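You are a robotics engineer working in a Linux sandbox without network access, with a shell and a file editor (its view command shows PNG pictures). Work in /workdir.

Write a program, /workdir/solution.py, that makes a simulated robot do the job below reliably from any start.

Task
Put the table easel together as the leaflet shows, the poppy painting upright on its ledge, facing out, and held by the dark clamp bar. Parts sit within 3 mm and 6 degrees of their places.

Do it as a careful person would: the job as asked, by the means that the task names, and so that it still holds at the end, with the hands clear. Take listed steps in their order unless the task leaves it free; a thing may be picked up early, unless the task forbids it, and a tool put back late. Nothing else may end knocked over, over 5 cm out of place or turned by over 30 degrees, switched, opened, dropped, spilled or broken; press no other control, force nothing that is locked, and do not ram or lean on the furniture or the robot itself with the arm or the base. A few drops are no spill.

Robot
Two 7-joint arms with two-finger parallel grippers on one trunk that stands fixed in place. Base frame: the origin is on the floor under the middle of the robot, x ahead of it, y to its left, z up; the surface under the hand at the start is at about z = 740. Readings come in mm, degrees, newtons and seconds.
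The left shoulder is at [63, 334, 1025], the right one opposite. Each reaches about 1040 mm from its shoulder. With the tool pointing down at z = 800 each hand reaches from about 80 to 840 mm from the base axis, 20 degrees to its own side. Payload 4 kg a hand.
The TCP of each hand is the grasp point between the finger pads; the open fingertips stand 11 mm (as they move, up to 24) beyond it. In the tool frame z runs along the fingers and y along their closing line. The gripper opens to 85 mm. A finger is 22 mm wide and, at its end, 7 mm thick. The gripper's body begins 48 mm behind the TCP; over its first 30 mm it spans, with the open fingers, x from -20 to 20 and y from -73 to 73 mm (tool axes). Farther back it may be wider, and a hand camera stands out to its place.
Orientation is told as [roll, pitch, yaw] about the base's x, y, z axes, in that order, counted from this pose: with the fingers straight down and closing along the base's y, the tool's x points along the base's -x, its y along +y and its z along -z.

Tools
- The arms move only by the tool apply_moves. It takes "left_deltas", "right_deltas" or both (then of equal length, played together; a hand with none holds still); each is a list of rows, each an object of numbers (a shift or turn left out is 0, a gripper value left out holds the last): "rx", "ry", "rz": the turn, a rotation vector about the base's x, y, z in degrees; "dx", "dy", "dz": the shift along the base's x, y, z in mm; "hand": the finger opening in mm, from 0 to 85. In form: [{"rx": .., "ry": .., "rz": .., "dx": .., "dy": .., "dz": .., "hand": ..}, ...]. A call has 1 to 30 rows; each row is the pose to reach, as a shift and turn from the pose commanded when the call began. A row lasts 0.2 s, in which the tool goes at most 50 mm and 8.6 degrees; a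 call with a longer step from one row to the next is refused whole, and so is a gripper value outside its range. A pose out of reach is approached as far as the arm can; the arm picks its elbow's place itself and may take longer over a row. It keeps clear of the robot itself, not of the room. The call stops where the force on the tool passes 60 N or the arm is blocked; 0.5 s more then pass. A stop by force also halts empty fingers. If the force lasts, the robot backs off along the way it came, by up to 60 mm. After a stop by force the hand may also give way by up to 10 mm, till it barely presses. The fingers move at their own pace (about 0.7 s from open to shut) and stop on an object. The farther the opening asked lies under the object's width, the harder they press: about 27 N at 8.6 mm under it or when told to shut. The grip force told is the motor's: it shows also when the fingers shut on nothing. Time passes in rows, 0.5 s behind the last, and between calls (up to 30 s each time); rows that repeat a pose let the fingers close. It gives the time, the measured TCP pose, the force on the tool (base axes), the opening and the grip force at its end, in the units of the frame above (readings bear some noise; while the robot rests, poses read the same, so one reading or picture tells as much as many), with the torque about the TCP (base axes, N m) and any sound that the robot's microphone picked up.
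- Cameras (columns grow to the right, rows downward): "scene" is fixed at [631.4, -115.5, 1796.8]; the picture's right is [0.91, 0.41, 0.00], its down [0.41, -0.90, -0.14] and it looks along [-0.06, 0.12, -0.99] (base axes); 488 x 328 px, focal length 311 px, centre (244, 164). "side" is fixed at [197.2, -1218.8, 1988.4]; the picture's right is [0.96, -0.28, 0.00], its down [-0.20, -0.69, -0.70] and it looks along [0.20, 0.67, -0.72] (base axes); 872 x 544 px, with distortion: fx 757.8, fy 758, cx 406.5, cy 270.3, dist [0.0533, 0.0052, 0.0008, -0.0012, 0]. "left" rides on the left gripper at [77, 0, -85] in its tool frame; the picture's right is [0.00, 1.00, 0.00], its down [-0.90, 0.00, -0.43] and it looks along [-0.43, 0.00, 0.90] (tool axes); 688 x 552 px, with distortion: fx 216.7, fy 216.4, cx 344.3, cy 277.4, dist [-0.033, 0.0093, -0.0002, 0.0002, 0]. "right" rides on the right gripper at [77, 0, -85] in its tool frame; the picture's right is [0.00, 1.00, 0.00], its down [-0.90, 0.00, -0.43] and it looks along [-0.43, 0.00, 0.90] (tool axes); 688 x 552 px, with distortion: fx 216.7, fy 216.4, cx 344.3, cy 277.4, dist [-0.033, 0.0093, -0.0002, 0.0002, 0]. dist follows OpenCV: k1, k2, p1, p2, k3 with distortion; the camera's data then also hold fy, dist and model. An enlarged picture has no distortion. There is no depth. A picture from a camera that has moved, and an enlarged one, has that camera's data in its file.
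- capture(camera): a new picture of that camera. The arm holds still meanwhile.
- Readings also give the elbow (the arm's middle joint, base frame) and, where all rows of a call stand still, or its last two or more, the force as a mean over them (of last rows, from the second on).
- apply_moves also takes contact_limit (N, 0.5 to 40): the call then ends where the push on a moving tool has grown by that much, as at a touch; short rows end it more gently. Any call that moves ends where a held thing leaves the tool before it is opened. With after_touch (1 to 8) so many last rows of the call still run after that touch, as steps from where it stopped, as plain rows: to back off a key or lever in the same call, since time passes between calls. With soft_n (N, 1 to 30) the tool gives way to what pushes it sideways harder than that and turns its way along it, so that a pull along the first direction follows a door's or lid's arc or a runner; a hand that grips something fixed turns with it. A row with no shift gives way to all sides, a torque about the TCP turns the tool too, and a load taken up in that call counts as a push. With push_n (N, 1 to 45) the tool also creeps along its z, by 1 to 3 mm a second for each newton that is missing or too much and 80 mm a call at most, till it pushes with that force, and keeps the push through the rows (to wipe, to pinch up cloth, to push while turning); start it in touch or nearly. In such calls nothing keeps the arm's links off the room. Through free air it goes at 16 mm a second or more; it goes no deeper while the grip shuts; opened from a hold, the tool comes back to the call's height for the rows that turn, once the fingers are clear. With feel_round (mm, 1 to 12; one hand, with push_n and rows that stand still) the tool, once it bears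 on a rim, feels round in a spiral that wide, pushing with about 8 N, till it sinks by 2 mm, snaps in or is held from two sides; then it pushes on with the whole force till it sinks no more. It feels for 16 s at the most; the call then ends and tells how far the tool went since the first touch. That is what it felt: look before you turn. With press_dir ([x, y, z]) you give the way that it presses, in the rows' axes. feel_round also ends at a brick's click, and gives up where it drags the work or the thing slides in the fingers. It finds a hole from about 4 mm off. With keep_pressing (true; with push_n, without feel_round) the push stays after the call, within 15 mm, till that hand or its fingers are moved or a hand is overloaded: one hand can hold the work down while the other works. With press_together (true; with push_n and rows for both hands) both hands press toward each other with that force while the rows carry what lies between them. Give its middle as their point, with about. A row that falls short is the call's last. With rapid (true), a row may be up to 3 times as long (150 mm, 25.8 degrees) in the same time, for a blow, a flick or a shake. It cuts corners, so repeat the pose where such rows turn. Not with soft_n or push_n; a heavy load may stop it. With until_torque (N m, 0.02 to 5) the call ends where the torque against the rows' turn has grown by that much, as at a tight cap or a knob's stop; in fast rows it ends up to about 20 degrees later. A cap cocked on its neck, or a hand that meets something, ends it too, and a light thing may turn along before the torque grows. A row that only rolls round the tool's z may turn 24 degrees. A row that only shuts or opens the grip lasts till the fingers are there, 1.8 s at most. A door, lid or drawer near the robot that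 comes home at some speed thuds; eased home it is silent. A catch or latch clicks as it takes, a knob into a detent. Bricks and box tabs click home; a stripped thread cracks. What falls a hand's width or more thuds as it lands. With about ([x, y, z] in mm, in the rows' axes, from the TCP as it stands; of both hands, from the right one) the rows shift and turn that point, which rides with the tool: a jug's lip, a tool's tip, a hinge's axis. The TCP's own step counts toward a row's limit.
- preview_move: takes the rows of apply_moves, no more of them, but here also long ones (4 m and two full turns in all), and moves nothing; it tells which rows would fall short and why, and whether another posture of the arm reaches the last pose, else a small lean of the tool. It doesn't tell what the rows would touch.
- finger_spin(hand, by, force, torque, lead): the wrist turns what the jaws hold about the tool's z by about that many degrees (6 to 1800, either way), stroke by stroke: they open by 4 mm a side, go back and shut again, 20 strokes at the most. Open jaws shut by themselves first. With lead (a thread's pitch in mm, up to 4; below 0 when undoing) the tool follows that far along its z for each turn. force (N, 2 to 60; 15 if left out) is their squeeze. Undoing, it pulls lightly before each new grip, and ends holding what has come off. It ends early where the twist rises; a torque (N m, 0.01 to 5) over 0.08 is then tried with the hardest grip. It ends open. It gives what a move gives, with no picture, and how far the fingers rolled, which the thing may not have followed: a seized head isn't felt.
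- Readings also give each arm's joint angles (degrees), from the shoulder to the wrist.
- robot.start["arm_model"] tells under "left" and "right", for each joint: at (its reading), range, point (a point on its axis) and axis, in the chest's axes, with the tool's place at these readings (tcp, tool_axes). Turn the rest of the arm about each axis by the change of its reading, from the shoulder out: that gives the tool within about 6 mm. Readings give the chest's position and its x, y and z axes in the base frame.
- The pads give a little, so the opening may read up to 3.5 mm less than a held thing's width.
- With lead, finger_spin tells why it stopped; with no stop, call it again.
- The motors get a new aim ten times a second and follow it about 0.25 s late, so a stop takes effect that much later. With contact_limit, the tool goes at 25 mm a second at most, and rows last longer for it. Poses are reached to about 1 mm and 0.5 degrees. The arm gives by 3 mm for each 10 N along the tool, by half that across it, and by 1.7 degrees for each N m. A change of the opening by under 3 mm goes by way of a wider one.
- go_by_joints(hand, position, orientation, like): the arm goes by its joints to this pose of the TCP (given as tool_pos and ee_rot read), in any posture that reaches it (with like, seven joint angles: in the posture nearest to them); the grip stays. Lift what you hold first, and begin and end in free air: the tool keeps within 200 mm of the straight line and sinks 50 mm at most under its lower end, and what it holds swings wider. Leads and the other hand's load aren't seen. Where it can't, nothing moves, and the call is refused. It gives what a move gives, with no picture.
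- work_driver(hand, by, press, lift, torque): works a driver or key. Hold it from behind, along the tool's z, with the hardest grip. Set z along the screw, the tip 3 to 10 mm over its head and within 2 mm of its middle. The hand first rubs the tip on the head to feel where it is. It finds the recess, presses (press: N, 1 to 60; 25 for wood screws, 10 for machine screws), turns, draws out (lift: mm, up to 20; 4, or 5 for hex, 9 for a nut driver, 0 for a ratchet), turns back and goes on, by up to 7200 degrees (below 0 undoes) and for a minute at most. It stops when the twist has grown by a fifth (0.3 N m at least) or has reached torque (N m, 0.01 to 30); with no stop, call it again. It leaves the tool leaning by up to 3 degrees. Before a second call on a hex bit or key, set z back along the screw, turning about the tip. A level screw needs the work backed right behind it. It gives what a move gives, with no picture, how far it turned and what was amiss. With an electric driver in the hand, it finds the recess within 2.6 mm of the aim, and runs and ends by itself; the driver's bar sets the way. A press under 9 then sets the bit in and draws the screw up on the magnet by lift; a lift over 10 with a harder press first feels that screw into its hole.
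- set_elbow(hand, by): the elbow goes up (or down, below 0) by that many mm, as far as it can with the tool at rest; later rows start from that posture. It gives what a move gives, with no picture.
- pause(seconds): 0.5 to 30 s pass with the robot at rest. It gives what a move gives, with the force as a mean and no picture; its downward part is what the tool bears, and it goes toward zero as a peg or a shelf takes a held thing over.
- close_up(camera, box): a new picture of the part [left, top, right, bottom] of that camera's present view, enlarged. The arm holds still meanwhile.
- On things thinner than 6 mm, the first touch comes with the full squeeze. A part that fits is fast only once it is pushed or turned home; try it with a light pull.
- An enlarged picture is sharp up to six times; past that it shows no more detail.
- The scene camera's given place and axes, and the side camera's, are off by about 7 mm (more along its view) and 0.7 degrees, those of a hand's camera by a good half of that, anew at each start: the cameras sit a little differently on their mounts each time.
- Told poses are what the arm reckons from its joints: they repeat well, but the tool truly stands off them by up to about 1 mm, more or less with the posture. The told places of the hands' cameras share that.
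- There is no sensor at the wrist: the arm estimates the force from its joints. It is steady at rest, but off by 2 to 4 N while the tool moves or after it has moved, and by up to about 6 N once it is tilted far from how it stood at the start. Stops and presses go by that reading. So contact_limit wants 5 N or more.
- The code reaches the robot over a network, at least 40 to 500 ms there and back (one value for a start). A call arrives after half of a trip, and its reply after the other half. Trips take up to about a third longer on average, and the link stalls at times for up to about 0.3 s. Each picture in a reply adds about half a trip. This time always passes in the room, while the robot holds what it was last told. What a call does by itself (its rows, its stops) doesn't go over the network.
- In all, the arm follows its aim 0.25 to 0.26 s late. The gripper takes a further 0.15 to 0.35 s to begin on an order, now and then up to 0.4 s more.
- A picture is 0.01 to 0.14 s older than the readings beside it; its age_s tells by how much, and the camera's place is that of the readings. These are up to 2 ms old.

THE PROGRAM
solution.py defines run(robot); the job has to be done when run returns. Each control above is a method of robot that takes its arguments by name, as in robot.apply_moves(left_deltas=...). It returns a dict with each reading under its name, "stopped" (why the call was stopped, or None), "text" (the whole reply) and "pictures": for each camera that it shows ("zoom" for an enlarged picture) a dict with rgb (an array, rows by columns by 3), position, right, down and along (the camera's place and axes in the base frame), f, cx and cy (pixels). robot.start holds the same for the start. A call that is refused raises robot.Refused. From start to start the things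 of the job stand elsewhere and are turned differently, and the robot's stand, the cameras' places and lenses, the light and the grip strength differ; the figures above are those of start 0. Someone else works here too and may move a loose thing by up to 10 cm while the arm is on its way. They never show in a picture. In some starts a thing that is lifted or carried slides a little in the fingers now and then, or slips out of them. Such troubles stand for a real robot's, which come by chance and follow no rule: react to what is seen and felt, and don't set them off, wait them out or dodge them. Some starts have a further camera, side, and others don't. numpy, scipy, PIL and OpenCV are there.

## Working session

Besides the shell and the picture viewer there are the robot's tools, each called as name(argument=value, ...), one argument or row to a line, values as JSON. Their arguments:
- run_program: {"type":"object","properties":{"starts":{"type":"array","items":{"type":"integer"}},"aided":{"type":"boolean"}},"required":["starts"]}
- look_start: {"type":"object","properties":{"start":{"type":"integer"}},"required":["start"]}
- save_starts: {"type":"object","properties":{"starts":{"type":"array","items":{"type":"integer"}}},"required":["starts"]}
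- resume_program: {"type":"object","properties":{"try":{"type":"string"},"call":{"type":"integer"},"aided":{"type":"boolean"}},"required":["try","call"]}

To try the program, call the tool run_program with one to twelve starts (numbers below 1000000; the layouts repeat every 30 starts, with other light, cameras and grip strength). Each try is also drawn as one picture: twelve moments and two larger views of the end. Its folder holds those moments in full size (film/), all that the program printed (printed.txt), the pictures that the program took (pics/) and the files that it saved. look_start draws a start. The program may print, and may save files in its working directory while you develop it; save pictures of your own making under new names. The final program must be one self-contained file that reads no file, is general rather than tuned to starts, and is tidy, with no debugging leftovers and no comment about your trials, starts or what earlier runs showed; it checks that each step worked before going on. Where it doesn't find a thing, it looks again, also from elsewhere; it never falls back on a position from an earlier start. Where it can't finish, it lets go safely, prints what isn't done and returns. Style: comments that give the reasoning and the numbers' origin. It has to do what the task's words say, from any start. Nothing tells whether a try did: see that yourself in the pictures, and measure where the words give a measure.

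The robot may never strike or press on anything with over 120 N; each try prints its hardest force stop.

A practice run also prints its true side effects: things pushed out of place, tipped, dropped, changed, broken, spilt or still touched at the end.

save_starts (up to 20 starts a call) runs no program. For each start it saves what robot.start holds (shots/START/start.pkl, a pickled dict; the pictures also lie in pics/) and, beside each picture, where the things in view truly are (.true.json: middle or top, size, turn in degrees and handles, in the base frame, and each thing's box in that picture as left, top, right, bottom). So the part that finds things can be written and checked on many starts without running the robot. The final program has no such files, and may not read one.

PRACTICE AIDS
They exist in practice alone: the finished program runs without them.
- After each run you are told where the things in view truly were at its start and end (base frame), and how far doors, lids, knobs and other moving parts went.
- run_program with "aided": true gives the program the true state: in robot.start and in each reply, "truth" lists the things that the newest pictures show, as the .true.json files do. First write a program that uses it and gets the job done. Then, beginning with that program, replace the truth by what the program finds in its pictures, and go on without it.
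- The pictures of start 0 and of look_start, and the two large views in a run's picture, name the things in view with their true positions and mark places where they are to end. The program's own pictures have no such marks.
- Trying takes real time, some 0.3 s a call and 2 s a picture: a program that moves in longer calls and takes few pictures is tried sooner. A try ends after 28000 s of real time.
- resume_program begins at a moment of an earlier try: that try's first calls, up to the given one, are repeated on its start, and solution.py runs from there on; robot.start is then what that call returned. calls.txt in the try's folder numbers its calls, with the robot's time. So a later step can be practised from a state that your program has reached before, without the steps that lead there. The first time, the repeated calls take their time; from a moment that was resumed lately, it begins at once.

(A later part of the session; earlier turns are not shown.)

```bash
cd /workdir && cat src/c_vision.py
```

```text
# ---------------------------------------------------------------------------
# Seeing: shapes are fitted to the edges in the hand cameras' pictures
# ---------------------------------------------------------------------------

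MOUNT_DOUBT = [4] * 3 + [0.8] * 3  # how far a camera sits off its told place
POSTURE_DOUBT = [0.3] * 3 + [0.07] * 3  # how far the arm's reckoning changes from posture to posture

# What is known of a thing beforehand: its pose, with six deviations (own axes) about a pivot.
Guess = collections.namedtuple("Guess", "shape pose doubt pivot")
# What the pictures say: its pose, the share of its outline that they bear out, and the samples in view.
Sighting = collections.namedtuple("Sighting", "pose support samples")
SEEN = 0.68  # a true fit has this share of its outline borne out, a chance one less
SURE = 0.93  # with this share there is no need to look for a better one
SCATTER = (qmc.Halton(6, scramble=False).random(1000) - 0.5) * 3.5  # evenly spread, with a deviation of 1


def best_of(sightings):
    return max(filter(None, sightings), key=lambda sighting: sighting.support, default=None)


class View:
    """One picture by a hand's camera; blockers are the hands' (shape, pose) when it was taken."""

    def __init__(self, picture, hand, blockers):
        self.f, self.centre = picture["f"], np.array([picture["cx"], picture["cy"]]) - 0.5
        rgb = np.asarray(picture["rgb"])
        if "dist" in picture:
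            ideal = np.array([[self.f, 0, self.centre[0]], [0, self.f, self.centre[1]], [0, 0, 1]])
            lens = ideal.copy()
            lens[1, 1] = picture["fy"]
            rgb = cv2.undistort(rgb, lens, np.asarray(picture["dist"], float), None, ideal)
        self.rgb = cv2.GaussianBlur(rgb.astype(np.float32), (0, 0), 0.7)
        self.size = np.array(rgb.shape[1::-1])
        # The camera's axes are told more finely than the tool's angles.
        axes = Rotation.from_matrix(np.c_[picture["right"], picture["down"], picture["along"]]).as_matrix()
        self.tool = pose(axes @ MOUNT[:3, :3].T, hand.at[:3, 3])
        self.hand, self.blockers, self.jitter = hand, blockers, np.zeros(6)
        self.place()

    def place(self):
        self.camera = moved(self.tool @ self.hand.mount, self.jitter)

    def project(self, points):
        """Pixel positions and depths."""
        local = apply(inv(self.camera), points)
        return local[..., :2] / np.maximum(local[..., 2:], 1) * self.f + self.centre, local[..., 2]

    def contains(self, pixels, depth):
        return (depth > 30) & ((pixels > 4) & (pixels < self.size - 5)).all(-1)

    def colours(self, pixels):
        return cv2.remap(self.rgb, pixels.astype(np.float32), None, cv2.INTER_LINEAR, borderMode=cv2.BORDER_REPLICATE)


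def visible_edges(view, shape, T, others):
    """The edge samples that should show: their numbers, their places on the shape, and which are outlines."""
    eye = apply(inv(T), view.camera[:3, 3])
    sight = unit(eye - shape.points)
    facing1, facing2 = (sight * shape.normal1).sum(1), (sight * shape.normal2).sum(1)
    bend = (shape.normal1 * shape.normal2).sum(1)
    outline = facing1 * facing2 <= 0
    crease = (np.minimum(facing1, facing2) > 0.12) & (bend < 0.6)
    which = np.nonzero(np.where(shape.is_rim, facing1 > 0.25, outline | crease)
                       & (np.abs((sight * shape.tangents).sum(1)) < 0.985)
                       & view.contains(*view.project(apply(T, shape.points))))[0]
    which = which[~shape.hides(shape.points[which], eye, -0.15)]
    for things, grown in ((others, -0.15), (view.blockers, 1.0)):
        for other, O in things:
            rel = inv(O) @ T
            which = which[~other.hides(apply(rel, shape.points[which]), apply(rel, eye), grown)]
    # A rounded edge shows inside the sharp one: at the tangent if an outline, else mid-way round.
    middle = (shape.normal1 + shape.normal2)[which]
    across = unit(np.cross(sight[which], shape.tangents[which]))
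    across *= np.sign((across * middle).sum(1, keepdims=True))
    out = np.where(outline[which, None], across, unit(middle))
    points = shape.points[which] + shape.rounding[which, None] * (out - middle / (1 + bend[which, None]))
    return which, points, (outline | shape.is_rim)[which]


class Trace:
    """A shape's edges in one view, with the colour steps found across each, within reach mm."""

    def __init__(self, view, shape, T, others, reach):
        self.view = view
        which, self.points, self.outline = visible_edges(view, shape, T, others)
        if not len(which):
            return
        pixels, depth = view.project(apply(T, self.points))
        along = unit(view.project(apply(T, self.points + shape.tangents[which]))[0] - pixels)
        self.normal = along[:, ::-1] * (1, -1)
        self.scale = view.f / depth  # pixels a mm
        span = int(np.clip(reach * np.median(self.scale), 3, 90)) + 2
        steps = np.arange(-span, span + 1)
        line = pixels[:, None] + steps[:, None] * self.normal[:, None]
        profile = sum(view.colours(line + k * along[:, None]) for k in (-1.5, 0, 1.5)) / 3
        slope = np.linalg.norm(profile[:, 2:] - profile[:, :-2], axis=2) / 2
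        before, here, after = slope[:, :-2], slope[:, 1:-1], slope[:, 2:]
        # Steps count by contrast, so that edges in the shade weigh as much as lit ones.
        contrast = here / (profile[:, 2:-2].mean(2) + 60)
        peaks = np.where((here >= before) & (here > after), contrast, 0)
        best = np.argsort(-peaks, axis=1)[:, :5]
        fine = steps[2:-2] + 0.5 * (before - after) / np.minimum(before - 2 * here + after, -1e-6)
        self.found = np.take_along_axis(fine, best, 1) + (pixels * self.normal).sum(1, keepdims=True)
        self.strength = np.clip((np.take_along_axis(peaks, best, 1) - 0.02) / 0.06, 0, 1)
        # The samples of one edge share their errors: a long edge counts by the root of its length.
        edge = shape.edge[which]
        self.weight = np.where(self.outline, 1.0, 0.25) / np.sqrt(np.bincount(edge)[edge])

    def match(self, T, width):
        """Each sample's best step: how far off it is (pixels) and how well it agrees (0 to 1)."""
        pixels, _ = self.view.project(apply(T, self.points))
        miss = self.found - (pixels * self.normal).sum(1, keepdims=True)
        agree = self.strength / (1 + (miss / np.hypot(width * self.scale, 1.0)[:, None]) ** 2) ** 2
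        best = agree.argmax(1)[:, None]
        return np.take_along_axis(miss, best, 1)[:, 0], np.take_along_axis(agree, best, 1)[:, 0]


def fit(views, guesses, others, reach, calibrated=()):
    """Fits the guessed things, up to reach mm off, to the views; others only hide them.

    Robust least squares over the things' poses, a small shift of each view and the camera
    mounts of the hands that are to be calibrated. Gives a Sighting for each guess.
    """
    poses = [guess.pose for guess in guesses]
    blocks = np.arange(6 * (len(guesses) + len(views) + len(calibrated))).reshape(-1, 6)
    mounts = {hand: len(guesses) + len(views) + k for k, hand in enumerate(calibrated)}
    rad = np.pi / 180
    for width in [w for w in (16, 8, 4, 2) if w <= reach] + [1.0, 0.5]:
        placed = [(guess.shape, T) for guess, T in zip(guesses, poses)]
        traces = [(i, len(guesses) + v, Trace(view, *placed[i], others + placed[:i] + placed[i + 1:], 1.5 * width + 0.5))
                  for i in range(len(guesses)) for v, view in enumerate(views)]
        traces = [entry for entry in traces if len(entry[2].points)]
        for _ in range(4):
            H, b = np.zeros((blocks.size, blocks.size)), np.zeros(blocks.size)
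            priors = [(gap(T @ shift(*guess.pivot), guess.pose @ shift(*guess.pivot)), guess.doubt, guess.pose[:3, :3])
                      for guess, T in zip(guesses, poses)]
            priors += [(-view.jitter, POSTURE_DOUBT, np.eye(3)) for view in views]
            priors += [(gap(hand.mount, MOUNT), MOUNT_DOUBT, np.eye(3)) for hand in calibrated]
            for index, (miss, doubt, axes) in zip(blocks, priors):
                J = np.kron(np.eye(2), axes.T) / np.asarray(doubt, float)[:, None]
                H[np.ix_(index, index)] += J.T @ J
                b[index] += J.T @ J @ miss
            for i, v, trace in traces:
                camera, tool_axes = trace.view.camera, trace.view.tool[:3, :3]
                miss, agree = trace.match(poses[i], width)
                points = apply(poses[i], trace.points)
                local = apply(inv(camera), points)
                slope = np.c_[trace.normal, -(trace.normal * local[:, :2]).sum(1) / local[:, 2]]
                slope = slope * trace.scale[:, None] @ camera[:3, :3].T  # pixels a mm, base axes
                swing = np.cross(camera[:3, 3] - points, slope) * rad
                J = np.hstack([slope, np.cross(points - apply(poses[i], guesses[i].pivot), slope) * rad, -slope, swing])
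                index = blocks[[i, v]].ravel()
                if trace.view.hand in mounts:
                    J = np.hstack([J, -slope @ tool_axes, swing @ tool_axes])
                    index = np.r_[index, blocks[mounts[trace.view.hand]]]
                weight = trace.weight * agree / (0.7 ** 2 + (0.3 * width * trace.scale) ** 2)
                H[np.ix_(index, index)] += J.T @ (J * weight[:, None])
                b[index] += J.T @ (weight * miss)
            step = np.linalg.solve(H, b).reshape(-1, 6)
            poses = [moved(T @ shift(*guess.pivot), g) @ inv(shift(*guess.pivot))
                     for guess, T, g in zip(guesses, poses, step)]
            for hand, k in mounts.items():
                hand.mount = moved(hand.mount, step[k])
            for view, g in zip(views, step[len(guesses):]):
                view.jitter = view.jitter + g
                view.place()
    sightings = []
    for i, T in enumerate(poses):
        borne_out, total, samples = 0.0, 1e-9, 0
        for trace in (trace for k, _, trace in traces if k == i):
            weight = trace.weight * trace.outline
            borne_out += weight @ (trace.match(T, 1.0)[1] > 0.2)
            total, samples = total + weight.sum(), samples + trace.outline.sum()
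        sightings.append(Sighting(T, borne_out / total, samples))
    DEV.fitted(views, guesses, others, sightings, H)  #DEV
    for view in views:
        view.jitter = np.zeros(6)
        view.place()
    return sightings


def edge_maps(view, blur, known):
    """For eight directions of an edge's normal: how strong a colour step lies within blur pixels.

    Steps that the known things account for are left out.
    """
    explained = np.zeros(view.rgb.shape[:2], np.uint8)
    for shape, T in known:
        which, points, _ = visible_edges(view, shape, T, [thing for thing in known if thing[1] is not T])
        ends = [view.project(apply(T, points + way * shape.tangents[which]))[0] for way in (-2, 2)]
        cv2.polylines(explained, np.stack(ends, 1).round().astype(np.int32), False, 1, 3)
    dx, dy = (cv2.Sobel(view.rgb, cv2.CV_32F, *order, scale=1 / 8) for order in ((1, 0), (0, 1)))
    light = view.rgb.mean(2) + 60
    maps = []
    for angle in np.arange(8) * np.pi / 8:
        across = np.linalg.norm(dx * np.cos(angle) + dy * np.sin(angle), axis=2)
        along = np.linalg.norm(dy * np.cos(angle) - dx * np.sin(angle), axis=2)
        strength = np.clip(((across - 1.5 * along) / light - 0.02) / 0.08, 0, 1).astype(np.float32)
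        strength[explained > 0] = 0
        spread = cv2.dilate(strength, cv2.getStructuringElement(cv2.MORPH_ELLIPSE, (2 * int(blur / 2) + 1,) * 2))
        maps.append(cv2.GaussianBlur(spread, (0, 0), blur / 2))
    return np.array(maps)


def edge_score(view, maps, points, tangents):
    """How well rows of edge samples fall on the maps' steps; out of view they count as chance would."""
    pixels, depth = view.project(points)
    ahead = view.project(points + tangents)[0] - pixels
    way = np.round(np.arctan2(ahead[..., 0], -ahead[..., 1]) * 8 / np.pi).astype(int) % 8
    cell = np.clip(pixels.round().astype(int), 0, view.size - 1)
    return np.where(view.contains(pixels, depth), maps[way, cell[..., 1], cell[..., 0]], 0.15).mean(-1)


def likeliest(views, shape, expected, candidates, known, count=3):
    """Coarse search among poses in which a shape shows much the same edges as in the expected one."""
    candidates, scores = np.array(candidates), np.zeros(len(candidates))
    axes, places = candidates[:, :3, :3].transpose(0, 2, 1), candidates[:, None, :3, 3]
    for view in views:
        which, _, outline = visible_edges(view, shape, expected, known)
        which = which[outline][::max(1, outline.sum() // 80)]
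        if len(which) > 10:
            depth = np.median(view.project(apply(expected, shape.points[which]))[1])
            maps = edge_maps(view, max(1.5, 1.5 * view.f / depth), known)
            scores += edge_score(view, maps, shape.points[which] @ axes + places, shape.tangents[which] @ axes)
    corners, found = shape.corners @ axes + places, []
    for _ in range(count):
        best = scores.argmax()
        found.append(candidates[best])
        scores[np.linalg.norm(corners - corners[best], axis=2).max(1) < 4] = -1
    return found


def locate(views, guess, others, candidates=()):
    """The best sighting of one thing. A fit may lock onto neighbouring edges, so a poor one is begun anew.

    That is with a wider reach, and from the likeliest of many poses: within the guess's doubt, and those given.
    """
    first = fit(views, [guess], others, 4)[0]
    if first.support > SURE or first.samples < 20:
        return first
    about = guess.pose @ shift(*guess.pivot)
    spread = [about @ moved(np.eye(4), g) @ inv(shift(*guess.pivot)) for g in SCATTER * guess.doubt]
    starts = likeliest(views, guess.shape, guess.pose, spread + list(candidates), others)
    second = best_of(fit(views, [guess], others, 16) + [fit(views, [guess._replace(pose=T)], others, 2)[0] for T in starts])
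    return second if second.support > first.support + 0.03 else first  # these may stray: they must do clearly better


def wooden(rgb):
    """Wood, even dark or overexposed, is a quarter redder than blue; the table and the board are not."""
    return rgb[..., 0] > 1.22 * rgb[..., 2] + 4


def likely_poses(views, shape, stance, area, known, count):
    """Coarse search for a shape that rests on one side (stance) in a level area (its corners), at any yaw.

    Compares the edges of its upper faces with the first view's on a grid; the best places then
    slide along that view's rays, and all the views choose their height.
    """
    upward = np.maximum(shape.normal1 @ stance[2, :3], shape.normal2 @ stance[2, :3])
    sideways = np.minimum(shape.normal1 @ stance[2, :3], shape.normal2 @ stance[2, :3])
    # The painting is so thin that its whole outline shows, and its slate edge hardly stands out from the board.
    which = np.nonzero((upward > 0.1) & (sideways < 0.1) | (shape is PAINTING) & (shape.points[:, 0] < -4.9))[0]
    which = which[::max(1, len(which) // 60)]
    corners = apply(stance, shape.corners)
    low, high = corners.min(0), corners.max(0)
    top = np.r_[(low + high)[:2] / 2, high[2]]
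    points, tangents = apply(stance, shape.points[which]) - top, shape.tangents[which] @ stance[:3, :3].T
    pitch = np.clip(shape.radius / 20, 2.5, 10)
    maps = [edge_maps(view, max(1.5, 0.8 * pitch * view.f / view.project(area.mean(0))[1]), known) for view in views]

    def score(v, spots, yaw):
        return edge_score(views[v], maps[v], spots[:, None] + apply(turn(z=yaw), points), apply(turn(z=yaw), tangents))

    xs, ys = (np.arange(area[:, k].min(), area[:, k].max(), pitch) for k in (0, 1))
    spots = np.array([(x, y, area[0, 2] + high[2] - low[2]) for x in xs for y in ys])
    spots = spots[views[0].contains(*views[0].project(spots))]
    if shape is not PAINTING:
        columns, rows = views[0].project(spots)[0].round().astype(int).T
        spots = spots[wooden(views[0].rgb[rows, columns])]
    if not len(spots):
        return []
    yaws = np.arange(0, 360, 5 if shape.radius > 50 else 15)
    scores = np.array([score(0, spots, yaw) for yaw in yaws])
    found = []
    while len(found) < 6 * count and scores.max() > 0.15:
        y, s = np.unravel_index(scores.argmax(), scores.shape)
        scores[np.ix_(np.abs((yaws - yaws[y] + 180) % 360 - 180) <= 2 * yaws[1],
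                      np.linalg.norm(spots - spots[s], axis=1) < 2.5 * pitch)] = 0
        ray = views[0].camera[:3, 3] - spots[s]
        rises = np.arange(-12, 41, 3.0)
        slid = spots[s] + rises[:, None] * ray / ray[2]
        joint = np.mean([score(v, slid, yaws[y]) for v in range(len(views))], 0) - np.abs(rises) / 1000
        found.append((joint.max(), shift(*slid[joint.argmax()]) @ turn(z=yaws[y]) @ shift(*-top) @ stance))
    return [T for _, T in sorted(found, key=lambda entry: -entry[0])[:count]]
```

```bash
cd /workdir && cat src/f_bench.py src/g_survey.py
```

```text
# ---------------------------------------------------------------------------
# The bench: what lies where, and how a hand gets about without touching it
# ---------------------------------------------------------------------------

EASY = 12.0  # the highest strain (see Chain.strain) that a planned posture may have


class Part:
    def __init__(self, name, shape):
        self.name, self.shape = name, shape
        self.pose = None  # None while it isn't known
        self.place = None  # its pose on the base, once it has been seen home in the easel
        self.origin = None  # the pose from which it was last picked up

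    @property
    def fitted(self):
        return self.place is not None


def swing(A, B, long_way=False):
    """Poses from A to B: the tool's axis tilts the short way while the tool spins about it."""
    axis = np.cross(A[:3, 2], B[:3, 2])
    tilt = unit(axis) * np.degrees(np.arctan2(np.linalg.norm(axis), A[:3, 2] @ B[:3, 2]))
    spin = rotvec((turn(*tilt) @ A)[:3, :3].T @ B[:3, :3])[2]
    spin -= 360 * np.sign(spin) * long_way
    n = int(1 + max(abs(spin), np.linalg.norm(tilt)) / 25)
    return [moved(A, np.r_[B[:3, 3] - A[:3, 3], tilt] * t) @ turn(z=spin * t) for t in np.arange(n + 1) / n]


def room(movers, T, obstacles, far=30.0):
    """How far things that ride with a tool at T (each a shape and its pose in the tool frame) are from obstacles."""
    return min(clearance(shape, T @ hold, *thing, far) for shape, hold in movers for thing in obstacles)


def levelled(T, z):
    """Upright at that height, with the same yaw."""
    return shift(*T[:2, 3], z) @ turn(z=np.degrees(np.arctan2(-T[0, 1], T[1, 1])))


def facing_robot(T):
    """For a shape that is alike from both sides: with its x away from the robot."""
    return T @ turn(z=180 * (T[0, 0] < 0))


class Bench:
    def __init__(self, robot):
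        self.robot = robot
        readings = dict(robot.start)
        self.hands = [Hand(robot, readings, "right"), Hand(robot, readings, "left")]
        self.board, self.base = Part("drawing board", BOARD), Part("base", BASE)
        self.posts = [Part("post", POST), Part("post", POST)]
        self.pegs = [Part("peg", PEG), Part("peg", PEG)]
        self.ledge, self.painting = Part("ledge", LEDGE), Part("painting", PAINTING)
        self.clamp, self.rail = Part("clamp bar", CLAMP), Part("top rail", RAIL)
        # Large parts come first: once they are known, their edges can't be taken for a smaller one's.
        self.parts = [self.board, self.base, self.ledge, *self.posts, self.painting, self.clamp, self.rail, *self.pegs]
        self.board.pose = shift(500, 0, 740)  # until it is seen: on the table, mid-way in the arms' reach
        self.steps = leaflet_steps(self)
        self.focus = None  # where a part was last lost
        self.leaflet_back = 0.0  # how much of the leaflet's room is known to be free

    def lose(self, part):
        self.focus, part.pose = apply(part.pose, part.shape.middle), None
        self.settle()

    def settle(self):
        """The base stands level on the board, and what is fitted goes with it."""
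        if self.base.pose is not None:
            self.base.pose = levelled(facing_robot(self.base.pose), self.board.pose[2, 3])
        for part in self.parts:
            if part.fitted:
                part.pose = None if self.base.pose is None else self.base.pose @ part.place

    def other(self, hand):
        return self.hands[hand is self.hands[0]]

    def things(self, without=()):
        """Shape and pose of all known parts, held ones too."""
        return [(part.shape, part.pose) for part in self.parts if part.pose is not None and part not in without]

    def obstacles(self, hand, without=()):
        other = self.other(hand)
        return self.things([hand.load, *without]) + [(other.shape, other.at), (TABLE, self.board.pose),
                                                     (LEAFLET, self.board.pose @ shift(x=self.leaflet_back))]

    def route(self, hand, movers, start, goal, obstacles, long_way):
        """The lowest way from start to goal that leaves 25 mm of room, or as much as its ends have."""
        lowest = min(start[2, 3], goal[2, 3])
        if self.focus is not None and any(part.pose is None for part in self.parts):
            lowest = max(lowest, self.board.pose[2, 3] + 300)  # over whatever got lost, wherever it is
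        leaving, arriving = (min(25, room(movers, T, obstacles) - 2) for T in (start, goal))
        for level in np.arange(lowest, max(lowest, self.board.pose[2, 3] + 460) + 1, 35):
            across = swing(hand.chain.raised(start, level), hand.chain.raised(goal, level), long_way)
            legs = ((across, 25), ([start, across[0]], min(8, leaving)), ([across[-1], goal], min(8, arriving)))
            if all(room(movers, T, obstacles) >= wanted for leg, wanted in legs for T in through(leg, 20, 6)):
                return [start] + across + [goal]
        return None

    def go_by_rows(self, hand, paths, opening, limit):
        """Goes to the beginning of the easiest path with a strain under the limit. Gives its number, or None."""
        joints, options = hand.joints, []
        for (k, path), long_way in itertools.product(enumerate(paths), (False, True)):
            way = swing(hand.at, path[0], long_way)
            strain = hand.chain.follow(joints, way + path)[0]
            if strain < limit:
                options.append((strain + 0.4 * len(way) + 0.3 * k, k, long_way))
        for _, k, long_way in sorted(options)[:8]:
            way = self.route(hand, hand.movers(), hand.at, paths[k][0], self.obstacles(hand), long_way)
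            if way and hand.chain.follow(joints, way + paths[k])[0] < 1.5 * limit and hand.reaches(way + paths[k]):
                hand.move(way[1:], opening, 0.6 if hand.load else 1.0)
                return k
        return None

    def travel(self, hand, paths, opening=None):
        """Goes to the beginning of one of the paths (best first) that the arm can follow. Gives its number, or None.

        If none suits the arm's present posture, it takes up another where it parks, far from everything.
        """
        k = self.go_by_rows(hand, paths, opening, EASY)
        if k is not None:
            return k
        options = []
        for k, path in enumerate(paths[:12]):
            start = min(self.parking(hand), key=lambda T: apart(T, path[0])[1])
            options += [(strain + 0.3 * k, start, posture)
                        for posture, strain in zip(*hand.chain.postures(swing(start, path[0]) + path))
                        if strain < 1.5 * EASY]
        for _, start, posture in sorted(options, key=lambda option: option[0])[:3]:
            log('posture change', hand.name, _, posture)  #DEV
            self.park(hand)
            if hand.change_posture(start, posture):
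                k = self.go_by_rows(hand, paths, opening, 2 * EASY)
                if k is not None:
                    return k
        return None

    def parking(self, hand):
        """Upright poses in front of the hand's own shoulder, well above the finished easel."""
        spot = hand.chain.points[1] * (1, 1, 0) + (380, 70 * hand.side, self.board.pose[2, 3] + 340)
        return [shift(*spot) @ turn(z=-yaw * hand.side) @ DOWN for yaw in (135, 90, 180, 45, 225, 0, 270, 315)]

    def park(self, hand):
        spots = self.parking(hand)
        if apart(hand.at, spots[0])[0] > 20:
            if self.go_by_rows(hand, [[T] for T in spots], None, np.inf) is None:
                raise Setback(f"the {hand.name} arm finds no way back")
        if hand.opening < 80 and not hand.load:
            hand.grip(85)
        if wound_up(hand.joints)[0]:
            for posture in hand.chain.postures(spots[:1])[0][:3]:
                if hand.change_posture(spots[0], posture):
                    break

    def face(self, hand, target, directions, distance, rolls=(180, 90, -90, 0), spread=10):
        """Brings the camera to that distance from the target, in one of the directions (azimuth, elevation).

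        It then sees spread degrees around the target at least.
        """
        obstacles, other = self.obstacles(hand), self.other(hand)
        # The lens is wide: the hand may stand more upright than the line of sight, most so when side-on.
        steeper = {180: 20 - spread, 90: 48 - spread, -90: 48 - spread, 0: 10}
        goals = []
        for (azimuth, elevation), roll in itertools.product(directions, rolls):
            eye = apply(shift(*target) @ turn(z=azimuth) @ turn(y=-elevation), (distance, 0, 0))
            T = viewpoint(eye, azimuth, min(90, elevation + steeper[roll]), roll)
            if room(hand.movers(), T, obstacles) > 25 and clearance(hand.shape, T, other.shape, other.at, 70) > 60:
                goals.append([T])
        return self.travel(hand, goals) is not None

    def view(self, hand, points, margin=0.0):
        """An enlarged picture of the points and of margin mm around them."""
        points = (np.reshape(points, (-1, 1, 3)) + margin * np.vstack([np.eye(3), -np.eye(3)])).reshape(-1, 3)
        return View(hand.picture(points), hand, [(each.shape, each.at) for each in self.hands])


# ---------------------------------------------------------------------------
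# Finding things
# ---------------------------------------------------------------------------

LEVEL = [0.1, 0.1]  # doubt in roll and pitch for what stands on the table

# The sides on which a part may rest, the usual one first.
STANCES = {BASE: [np.eye(4)], POST: [turn(x=90), turn(y=90)], PEG: [np.eye(4), turn(x=-90)],
           LEDGE: [np.eye(4)], CLAMP: [np.eye(4)], RAIL: [np.eye(4), turn(y=90)], PAINTING: [np.eye(4)]}


def doubt(T, shift_mm, tilt, yaw):
    """Deviations in a part's own axes, from those about the level and the upright axes."""
    return np.r_[[shift_mm] * 3, np.where(np.abs(T[2, :3]) > 0.7, yaw, tilt)]


class Survey(Bench):
    def spot_base(self, views, area):
        """Roughly, with the cameras as told. Gives whether the base is in the views."""
        sightings = [fit([view], [Guess(BASE, T, [15, 15, 8, *LEVEL, 5], BASE.middle)], [], 8)[0]
                     for view in views for T in likely_poses([view], BASE, np.eye(4), area, [], 4)]
        best = best_of(seen for seen in sightings if seen.support > SEEN and seen.samples > 150)
        log('base', [(round(float(s.support), 2), int(s.samples)) for s in sightings], best and best.pose[:3, 3])  #DEV
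        if best:
            self.base.pose = facing_robot(best.pose)
        return best is not None

    def find_base(self, views):
        """In the views at hand, else from other places high above the table."""
        area = apply(shift(z=self.board.pose[2, 3]), box(200, 800, -300, 300, 0, 0))
        if self.spot_base(views, area):
            return
        for x, hand in itertools.product((450, 600), self.hands):
            self.park(self.other(hand))
            self.face(hand, np.array([x, 0, area[0, 2]]), [(90 * hand.side, 75)], 450)
            if self.spot_base([self.view(hand, area)], area):
                return
        raise Setback("the easel's base isn't to be seen")

    def calibrate(self, hand, earlier):
        """Views of the base with the hand turned and leaning in different ways tell how its camera sits.

        Gives those views, or none if they don't agree, as when the base was moved meanwhile.
        """
        self.park(self.other(hand))
        views, outer = [], 90 * hand.side
        for azimuth, elevation, roll in ((outer, 40, 0), (180, 50, 180), (-outer, 50, 180), (0, 85, 0)):
            middle = apply(self.base.pose, BASE.middle)
            if self.face(hand, middle, [(azimuth, elevation), (azimuth, min(90, elevation + 15))], 270, [roll]):
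                views.append(self.view(hand, apply(self.base.pose, BASE.corners), 50))
        for reach, seen in ((16, views), (4, earlier + views)):
            guesses = [Guess(BASE, self.base.pose, [10, 10, 10, *LEVEL, 3], BASE.middle)]
            self.base.pose = fit(seen, guesses, [], reach, {view.hand: None for view in seen})[0].pose
        guesses = [Guess(BASE, self.base.pose, [0.1] * 6, BASE.middle)]
        DEV.show('calib')  #DEV
        supports = [fit([view], guesses, [], 1)[0].support for view in earlier + views]
        log('calib', hand.name, gap(MOUNT, hand.mount), self.base.pose[:3, 3], np.array(supports))  #DEV
        return views if len(views) > 2 and min(supports) > SEEN else []

    def look_down(self, spot, half):
        """Two views from above of the square that reaches half mm around a spot of the board, and its corners."""
        hand = self.hands[int(spot[1] > 0)]
        hand = self.other(hand) if hand.load else hand
        self.park(self.other(hand))
        middle = self.board.pose @ shift(*spot)
        views = []
        for azimuth in (180, 0):
            self.face(hand, middle[:3, 3], [(azimuth, 78), (azimuth, 86)], 400, [90, -90])
            views.append(self.view(hand, apply(middle, box(-half, half, -0.8 * half, 0.8 * half, 0, 0))))
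        return views, apply(middle, box(-half, half, -half, half, 0, 0))

    def review(self, views):
        """Brings what lies in the views up to date; a loose part that isn't borne out is missing."""
        guess = Guess(BOARD, self.board.pose, [15, 15, 0.01, 0.01, 0.01, 3], BOARD.middle)
        seen = fit(views, [guess], self.things([self.board]), 16)[0]
        log('board', seen.pose[:3, 3], round(seen.support, 2), seen.samples)  #DEV
        if seen.support > SEEN:
            self.board.pose = seen.pose
        for part in self.parts[1:]:
            if part.pose is not None and not part.fitted and all(hand.load is not part for hand in self.hands):
                guess = Guess(part.shape, part.pose, doubt(part.pose, 1, 1, 2), part.shape.middle)
                seen = locate(views, guess, self.things([part]))
                DEV.compare(part, seen, 'review')  #DEV
                if seen.samples > 100:
                    part.pose = seen.pose if seen.support > SEEN else None
        self.settle()

    def search(self, part, views, area, stances):
        """The best sighting of the part in the views, or None."""
        known = self.things([part])
        sightings = []
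        for stance in stances:
            for T in likely_poses(views, part.shape, stance, area, known, 4):
                part.pose = T
                self.settle()  # what is fitted on the base hides some of it
                guess, others = Guess(part.shape, T, doubt(T, 8, 10, 6), part.shape.middle), self.things([part])
                seen = fit(views, [guess], others, 8)[0]
                if seen.support > 0.55:
                    seen = locate(views, guess._replace(pose=seen.pose, doubt=guess.doubt / 2), others)
                # It has to rest on something, and not reach into it.
                room = min(clearance(part.shape, seen.pose, *thing) for thing in known + [(TABLE, self.board.pose)])
                log('   cand', part.name, apply(seen.pose, part.shape.middle), round(seen.support, 2), seen.samples, round(room, 1))  #DEV
                if seen.support > SEEN and seen.samples > 100 and abs(room) < 4:
                    sightings.append(seen)
        return best_of(sightings)

    def find_missing(self, near=None):
        """Looks over stretch after stretch, first around the point given, until all parts are known."""
        rounds = [([(-20, -220), (-20, 220)], 240), ([(-100, 0)], 130), ([(0, -400), (0, 0), (0, 400)], 240)]
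        spots = [(x, y) for x in (-100, 100) for y in (-300, -100, 100, 300)]
        if near is not None:
            near = apply(inv(self.board.pose), near)[:2]
            rounds = [([near], 240), ([near], 130)] + rounds
            spots.sort(key=lambda spot: np.linalg.norm(spot - near))
        for k, (stretch, half) in enumerate(rounds + [([spot], 130) for spot in spots]):
            def missing():  # a peg shows well enough only in the small squares
                return [part for part in self.parts if part.pose is None and not part.fitted
                        and (part.shape is PEG) == (half < 200)]

            if k and not missing():
                continue
            looks = [self.look_down(spot, half) for spot in stretch]
            self.review([view for views, _ in looks for view in views])
            for stances in (slice(1), slice(1, None)):
                for part in missing():
                    seen = best_of(self.search(part, *look, STANCES[part.shape][stances]) for look in looks)
                    part.pose = seen and seen.pose
                    self.settle()
                    DEV.compare(part, seen, 'found')  #DEV
            DEV.scene([view for views, _ in looks for view in views], self)  #DEV
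        # Of two like parts, the left one goes to the left.
        for left, right in (self.posts, self.pegs):
            if not left.fitted and all(hand.load is None for hand in self.hands) and right.pose is not None:
                if left.pose is None or left.pose[1, 3] < right.pose[1, 3]:
                    left.pose, right.pose = right.pose, left.pose

    def survey(self):
        blockers = [(hand.shape, hand.at) for hand in self.hands]
        self.find_base([View(hand.lens, hand, blockers) for hand in self.hands])
        self.board.pose = self.base.pose  # the base is set out in the board's middle
        for _ in range(3):
            views = self.calibrate(self.hands[0], [])
            if views and self.calibrate(self.hands[1], views):
                break
            for hand in self.hands:
                hand.mount = MOUNT
            self.find_base([])
        else:
            raise Setback("the views of the base don't agree")
        self.board.pose = levelled(self.board.pose, self.base.pose[2, 3])
        self.find_missing()
```

```bash
cd /workdir && cat src/d_kin.py src/e_hand.py
```

```text
# ---------------------------------------------------------------------------
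# The arm's kinematics, to choose postures that stay clear of the joint limits
# ---------------------------------------------------------------------------


def wound_up(q):
    """Which rows of joint angles have the shoulder or the wrist turned over, as they get by degrees in long use."""
    return (np.abs(q[:, 0]) > 90) | (np.abs(q[:, 2]) > 110) | (np.abs(q[:, 4]) > 90) | (q[:, 5] < 0)


class Chain:
    def __init__(self, model, chest):
        self.zero = np.array(model["at"], float)
        self.low, self.high = np.array(model["range"], float).T
        self.points = apply(chest, model["point"])
        self.axes = unit(model["axis"]) @ chest[:3, :3].T
        axes = Rotation.from_matrix(np.array(model["tool_axes"]).T).as_matrix()
        self.tool = chest @ pose(axes, model["tcp"])
        self.cross = np.array([np.cross(np.eye(3), a) for a in self.axes])

    def forward(self, q):
        """For rows of joint angles: tool poses, joint points and joint axes."""
        angle = np.radians(q - self.zero)[:, :, None, None]
        turns = np.eye(3) + np.sin(angle) * self.cross + (1 - np.cos(angle)) * (self.cross @ self.cross)
        R, t = np.tile(np.eye(3), (len(q), 1, 1)), np.zeros((len(q), 3))
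        points, axes = [], []
        for i in range(7):
            points.append(R @ self.points[i] + t)
            axes.append(R @ self.axes[i])
            R = R @ turns[:, i]
            t = points[-1] - R @ self.points[i]
        T = np.tile(np.eye(4), (len(q), 1, 1))
        T[:, :3, :3], T[:, :3, 3] = R, t
        return T @ self.tool, np.stack(points, 1), np.stack(axes, 1)

    def solve(self, goal, q, rounds):
        """Damped least squares from each row of q; gives the angles and which rows got there."""
        for _ in range(rounds):
            T, points, axes = self.forward(q)
            # 300 mm (the wrist-to-tool length) weigh as much as one radian.
            miss = np.c_[(goal[:3, 3] - T[:, :3, 3]) / 300,
                         np.radians(rotvec(goal[:3, :3] @ T[:, :3, :3].transpose(0, 2, 1)))]
            Jt = np.concatenate([np.cross(axes, T[:, None, :3, 3] - points) / 300, axes], 2)
            step = (Jt @ np.linalg.solve(Jt.transpose(0, 2, 1) @ Jt + 1e-3 * np.eye(6), miss[..., None]))[..., 0]
            step /= np.maximum(1, np.abs(step).max(1, keepdims=True) / 0.5)
            q = np.clip(q + np.degrees(step), self.low, self.high)
        return q, np.linalg.norm(miss, axis=1) < 0.01

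    def strain(self, q):
        """Grows near joint limits and the straight wrist, and with a low or inward elbow."""
        room = np.minimum(q - self.low, self.high - q)
        elbow = self.forward(q)[1][:, 3]
        outward = elbow[:, 1] * np.sign(self.points[0, 1])
        return ((np.maximum(0, 1 - room / 30) ** 2).sum(1) * 10
                + np.maximum(0, 1 - q[:, 5] / 25) ** 2 * 6
                + np.maximum(0, 1 - (elbow[:, 2] - self.points[1, 2]) / 400) ** 2 * 5
                + np.maximum(0, 1 - outward / 330) ** 2 * 5)

    def raised(self, T, level):
        """The tool lifted to that height, and drawn in as it rises where the arm (735 mm to the wrist) would stretch."""
        rise = max(0, level - T[2, 3])
        wrist = apply(T, (0, 0, -310)) + (0, 0, rise) - self.points[1]
        beyond = np.linalg.norm(wrist[:2]) - np.sqrt(max(0, 690 ** 2 - wrist[2] ** 2))
        return shift(*-np.clip(beyond, 0, 0.7 * rise) * unit(wrist[:2]), rise) @ T

    def postures(self, path):
        """Postures at path[0] from which the whole path can be followed, with their strain, best first."""
        seeds = np.array([[a, 35, b, 90, 0, 70, c]
                          for a, b in ((-40, -60), (0, -30), (20, 0), (40, 30), (80, 60))
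                          for c in (-120, 0, 120)], float)
        first, ok = self.solve(path[0], seeds, 30)
        first = first[ok & ~wound_up(first)]
        worst = self.follow(first, path) if len(first) else np.zeros(0)
        order = [i for i in np.argsort(worst) if np.isfinite(worst[i])]
        return first[order], worst[order]

    def follow(self, q, path):
        """Tracks a path from each row of q, as the arm does. Gives the worst strains (inf where it falls short)."""
        worst, at_first = np.zeros(len(q)), self.strain(q)
        for T in through(path, 60, 15):
            q, ok = self.solve(T, q, 4)
            strain = self.strain(q)
            at_first = np.minimum(at_first, strain)  # getting out of a strained posture is no strain
            worst = np.where(ok, np.maximum(worst, strain * (strain > at_first + 1)), np.inf)
            if np.isinf(worst).all():
                break
        return np.maximum(worst, self.strain(q))


# ---------------------------------------------------------------------------
# One arm: moves in absolute poses, its fingers and its camera
# ---------------------------------------------------------------------------


class Setback(Exception):
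    """A step didn't work out; it may be tried again."""


class Hand:
    def __init__(self, robot, readings, name):
        self.robot, self.readings, self.name = robot, readings, name
        self.side = 1 if name == "left" else -1
        chest = pose(np.array(readings["chest axes"]).T, readings["chest position"])
        self.chain = Chain(readings["arm_model"][name], chest)
        self.lens = readings["pictures"][name]
        self.mount = MOUNT
        self.aim = self.at  # the commanded pose, from which a call's rows count
        self.load = None  # the part in the fingers
        self.hold = None  # its pose in the tool frame
        self.width = None  # what the fingers shut to on it

    def reading(self, key):
        return np.array(self.readings[f"{self.name}_{key}"], float)

    @property
    def at(self):
        axes = Rotation.from_euler("xyz", self.reading("ee_rot"), degrees=True).as_matrix()
        return pose(axes, self.reading("tool_pos")) @ DOWN

    @property
    def opening(self):
        return float(self.reading("opening"))

    @property
    def shape(self):
        return hand_shape(int(np.clip(round(self.opening), 0, 85)))

    @property
    def joints(self):
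        return self.reading("joint angles")[None]

    @property
    def pads(self):
        """The tool's pose, moved to where the fingertips bear on a part."""
        return self.at @ shift(z=fingertip(self.opening) - 5)

    def has_lost_load(self):
        return self.load is not None and self.opening < self.width - 4  # the pads give by up to 3.5 mm

    def note(self, reply):
        self.readings.update(reply)
        if self.load:
            self.load.pose = self.at @ self.hold

    def movers(self):
        return [(self.shape, np.eye(4))] + ([(self.load.shape, self.hold)] if self.load else [])

    def rows(self, poses, opening=None):
        rows, before = [], np.zeros(3)
        for T in poses:
            row = gap(self.aim, T)
            # Past half a turn the rotation vector has to go on growing, not flip.
            row[3:] = before = min(row[3:], row[3:] - 360 * unit(row[3:]), key=lambda r: np.linalg.norm(r - before))
            rows.append(dict(zip(("dx", "dy", "dz", "rx", "ry", "rz"), row.tolist())))
            if opening is not None:
                rows[-1]["hand"] = float(opening)
        return {f"{self.name}_deltas": rows}

    def reaches(self, path):
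        """Asks the robot, which also knows where its trunk and its other arm are."""
        turns = [B for A, B in zip(path, path[1:]) if sum(apart(A, B)) > 0.1] + path[-1:]
        return "fall short" not in self.robot.preview_move(**self.rows(turns[:30]))["text"]

    def play(self, poses, opening=None, **options):
        """Runs through the poses, one a row if that isn't too long. Gives why it was stopped, or None."""
        poses = through([self.aim] + poses, 48, 8.3)
        for first in range(0, len(poses), 30):
            batch = poses[first:first + 30]
            reply = self.robot.apply_moves(**self.rows(batch, opening), **options)
            self.note(reply)
            self.aim = self.at if reply["stopped"] else batch[-1]
            if self.has_lost_load():
                raise Setback("it slipped out of the fingers")
            if reply["stopped"]:
                return reply["stopped"]
        return None

    def move(self, path, opening=None, pace=1.0):
        """Through free air along the path, easing off and in so that the arm is at rest afterwards."""
        dense = [self.aim] + through([self.aim] + path, 4.6 * pace, 0.8 * pace)  # tenths of a row
        last, marks = len(dense) - 1, [0]
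        while marks[-1] < last:
            marks.append(marks[-1] + max(1, min(10, marks[-1] + 3, (last - marks[-1] + 1) // 2)))
        stopped = self.play([dense[i] for i in marks[1:] + [last]], opening)
        if stopped:
            raise Setback(f"the {self.name} arm was stopped: {stopped}")
        dist, angle = apart(self.at, path[-1])
        if dist > 5 or angle > 3:
            self.aim = self.at
            raise Setback(f"the {self.name} arm fell short")

    def feel(self, goal, newtons, step=5.0):
        """Goes slowly until the push has grown by so much. Gives why it was stopped, or None."""
        return self.play(between(self.aim, goal, step, 1.0) + [goal], contact_limit=newtons)

    def feel_to(self, goal):
        """Gives whether it got there. The force reading alone may stop it, so it sets off up to three times."""
        for _ in range(3):
            if not self.feel(goal, 10):
                break
        return apart(self.at, goal)[0] < 2.5

    def press(self, direction, newtons):
        """Pushes with up to that force, then eases off. Against a stop the arm yields 0.6 mm a newton."""
        if not self.feel(shift(*(0.7 * newtons * direction)) @ self.aim, max(5, newtons), 2.0):
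            self.play([shift(*(gap(self.aim, self.at)[:3] @ direction * direction)) @ self.aim])

    def grip(self, opening):
        self.play([self.aim] * 3, opening)

    def change_posture(self, goal, angles):
        orientation = Rotation.from_matrix((goal @ DOWN)[:3, :3]).as_euler("xyz", degrees=True)
        try:
            self.note(self.robot.go_by_joints(hand=self.name, position=goal[:3, 3].tolist(),
                                              orientation=orientation.tolist(), like=angles.tolist()))
        except self.robot.Refused:
            return False
        self.aim = self.at
        return True

    def picture(self, points):
        """An enlarged picture that frames the points, six times at most: past that it shows no more."""
        local = apply(inv(self.at @ self.mount), points)
        flat = np.clip(local[:, :2] / np.maximum(local[:, 2:], 1), -1.7, 1.7)
        k1, k2 = self.lens.get("dist", (0, 0))[:2]
        r2 = (flat ** 2).sum(1, keepdims=True)
        size = np.array(self.lens["rgb"].shape[1::-1])
        pixels = flat * (1 + k1 * r2 + k2 * r2 ** 2) * self.lens["f"] + (self.lens["cx"], self.lens["cy"])
        low, high = np.clip(pixels.min(0), 0, size), np.clip(pixels.max(0), 0, size)
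        half = size / 2 * np.clip(((high - low) / size).max(), 1 / 6, 0.9)
        middle = np.clip((low + high) / 2, half, size - half)
        frame = np.r_[middle - half, middle + half].round().astype(int).tolist()
        return self.robot.close_up(camera=self.name, box=frame)["pictures"]["zoom"]


def viewpoint(eye, azimuth, elevation, roll):
    """The tool pose that has the camera at eye and points down from that azimuth and elevation.

    With no roll the camera is on the hand's underside, or on the azimuth's side of an upright hand.
    """
    return shift(*eye) @ turn(z=azimuth - 180) @ turn(y=elevation - 90) @ DOWN @ turn(z=roll) @ shift(*-MOUNT[:3, 3])
```

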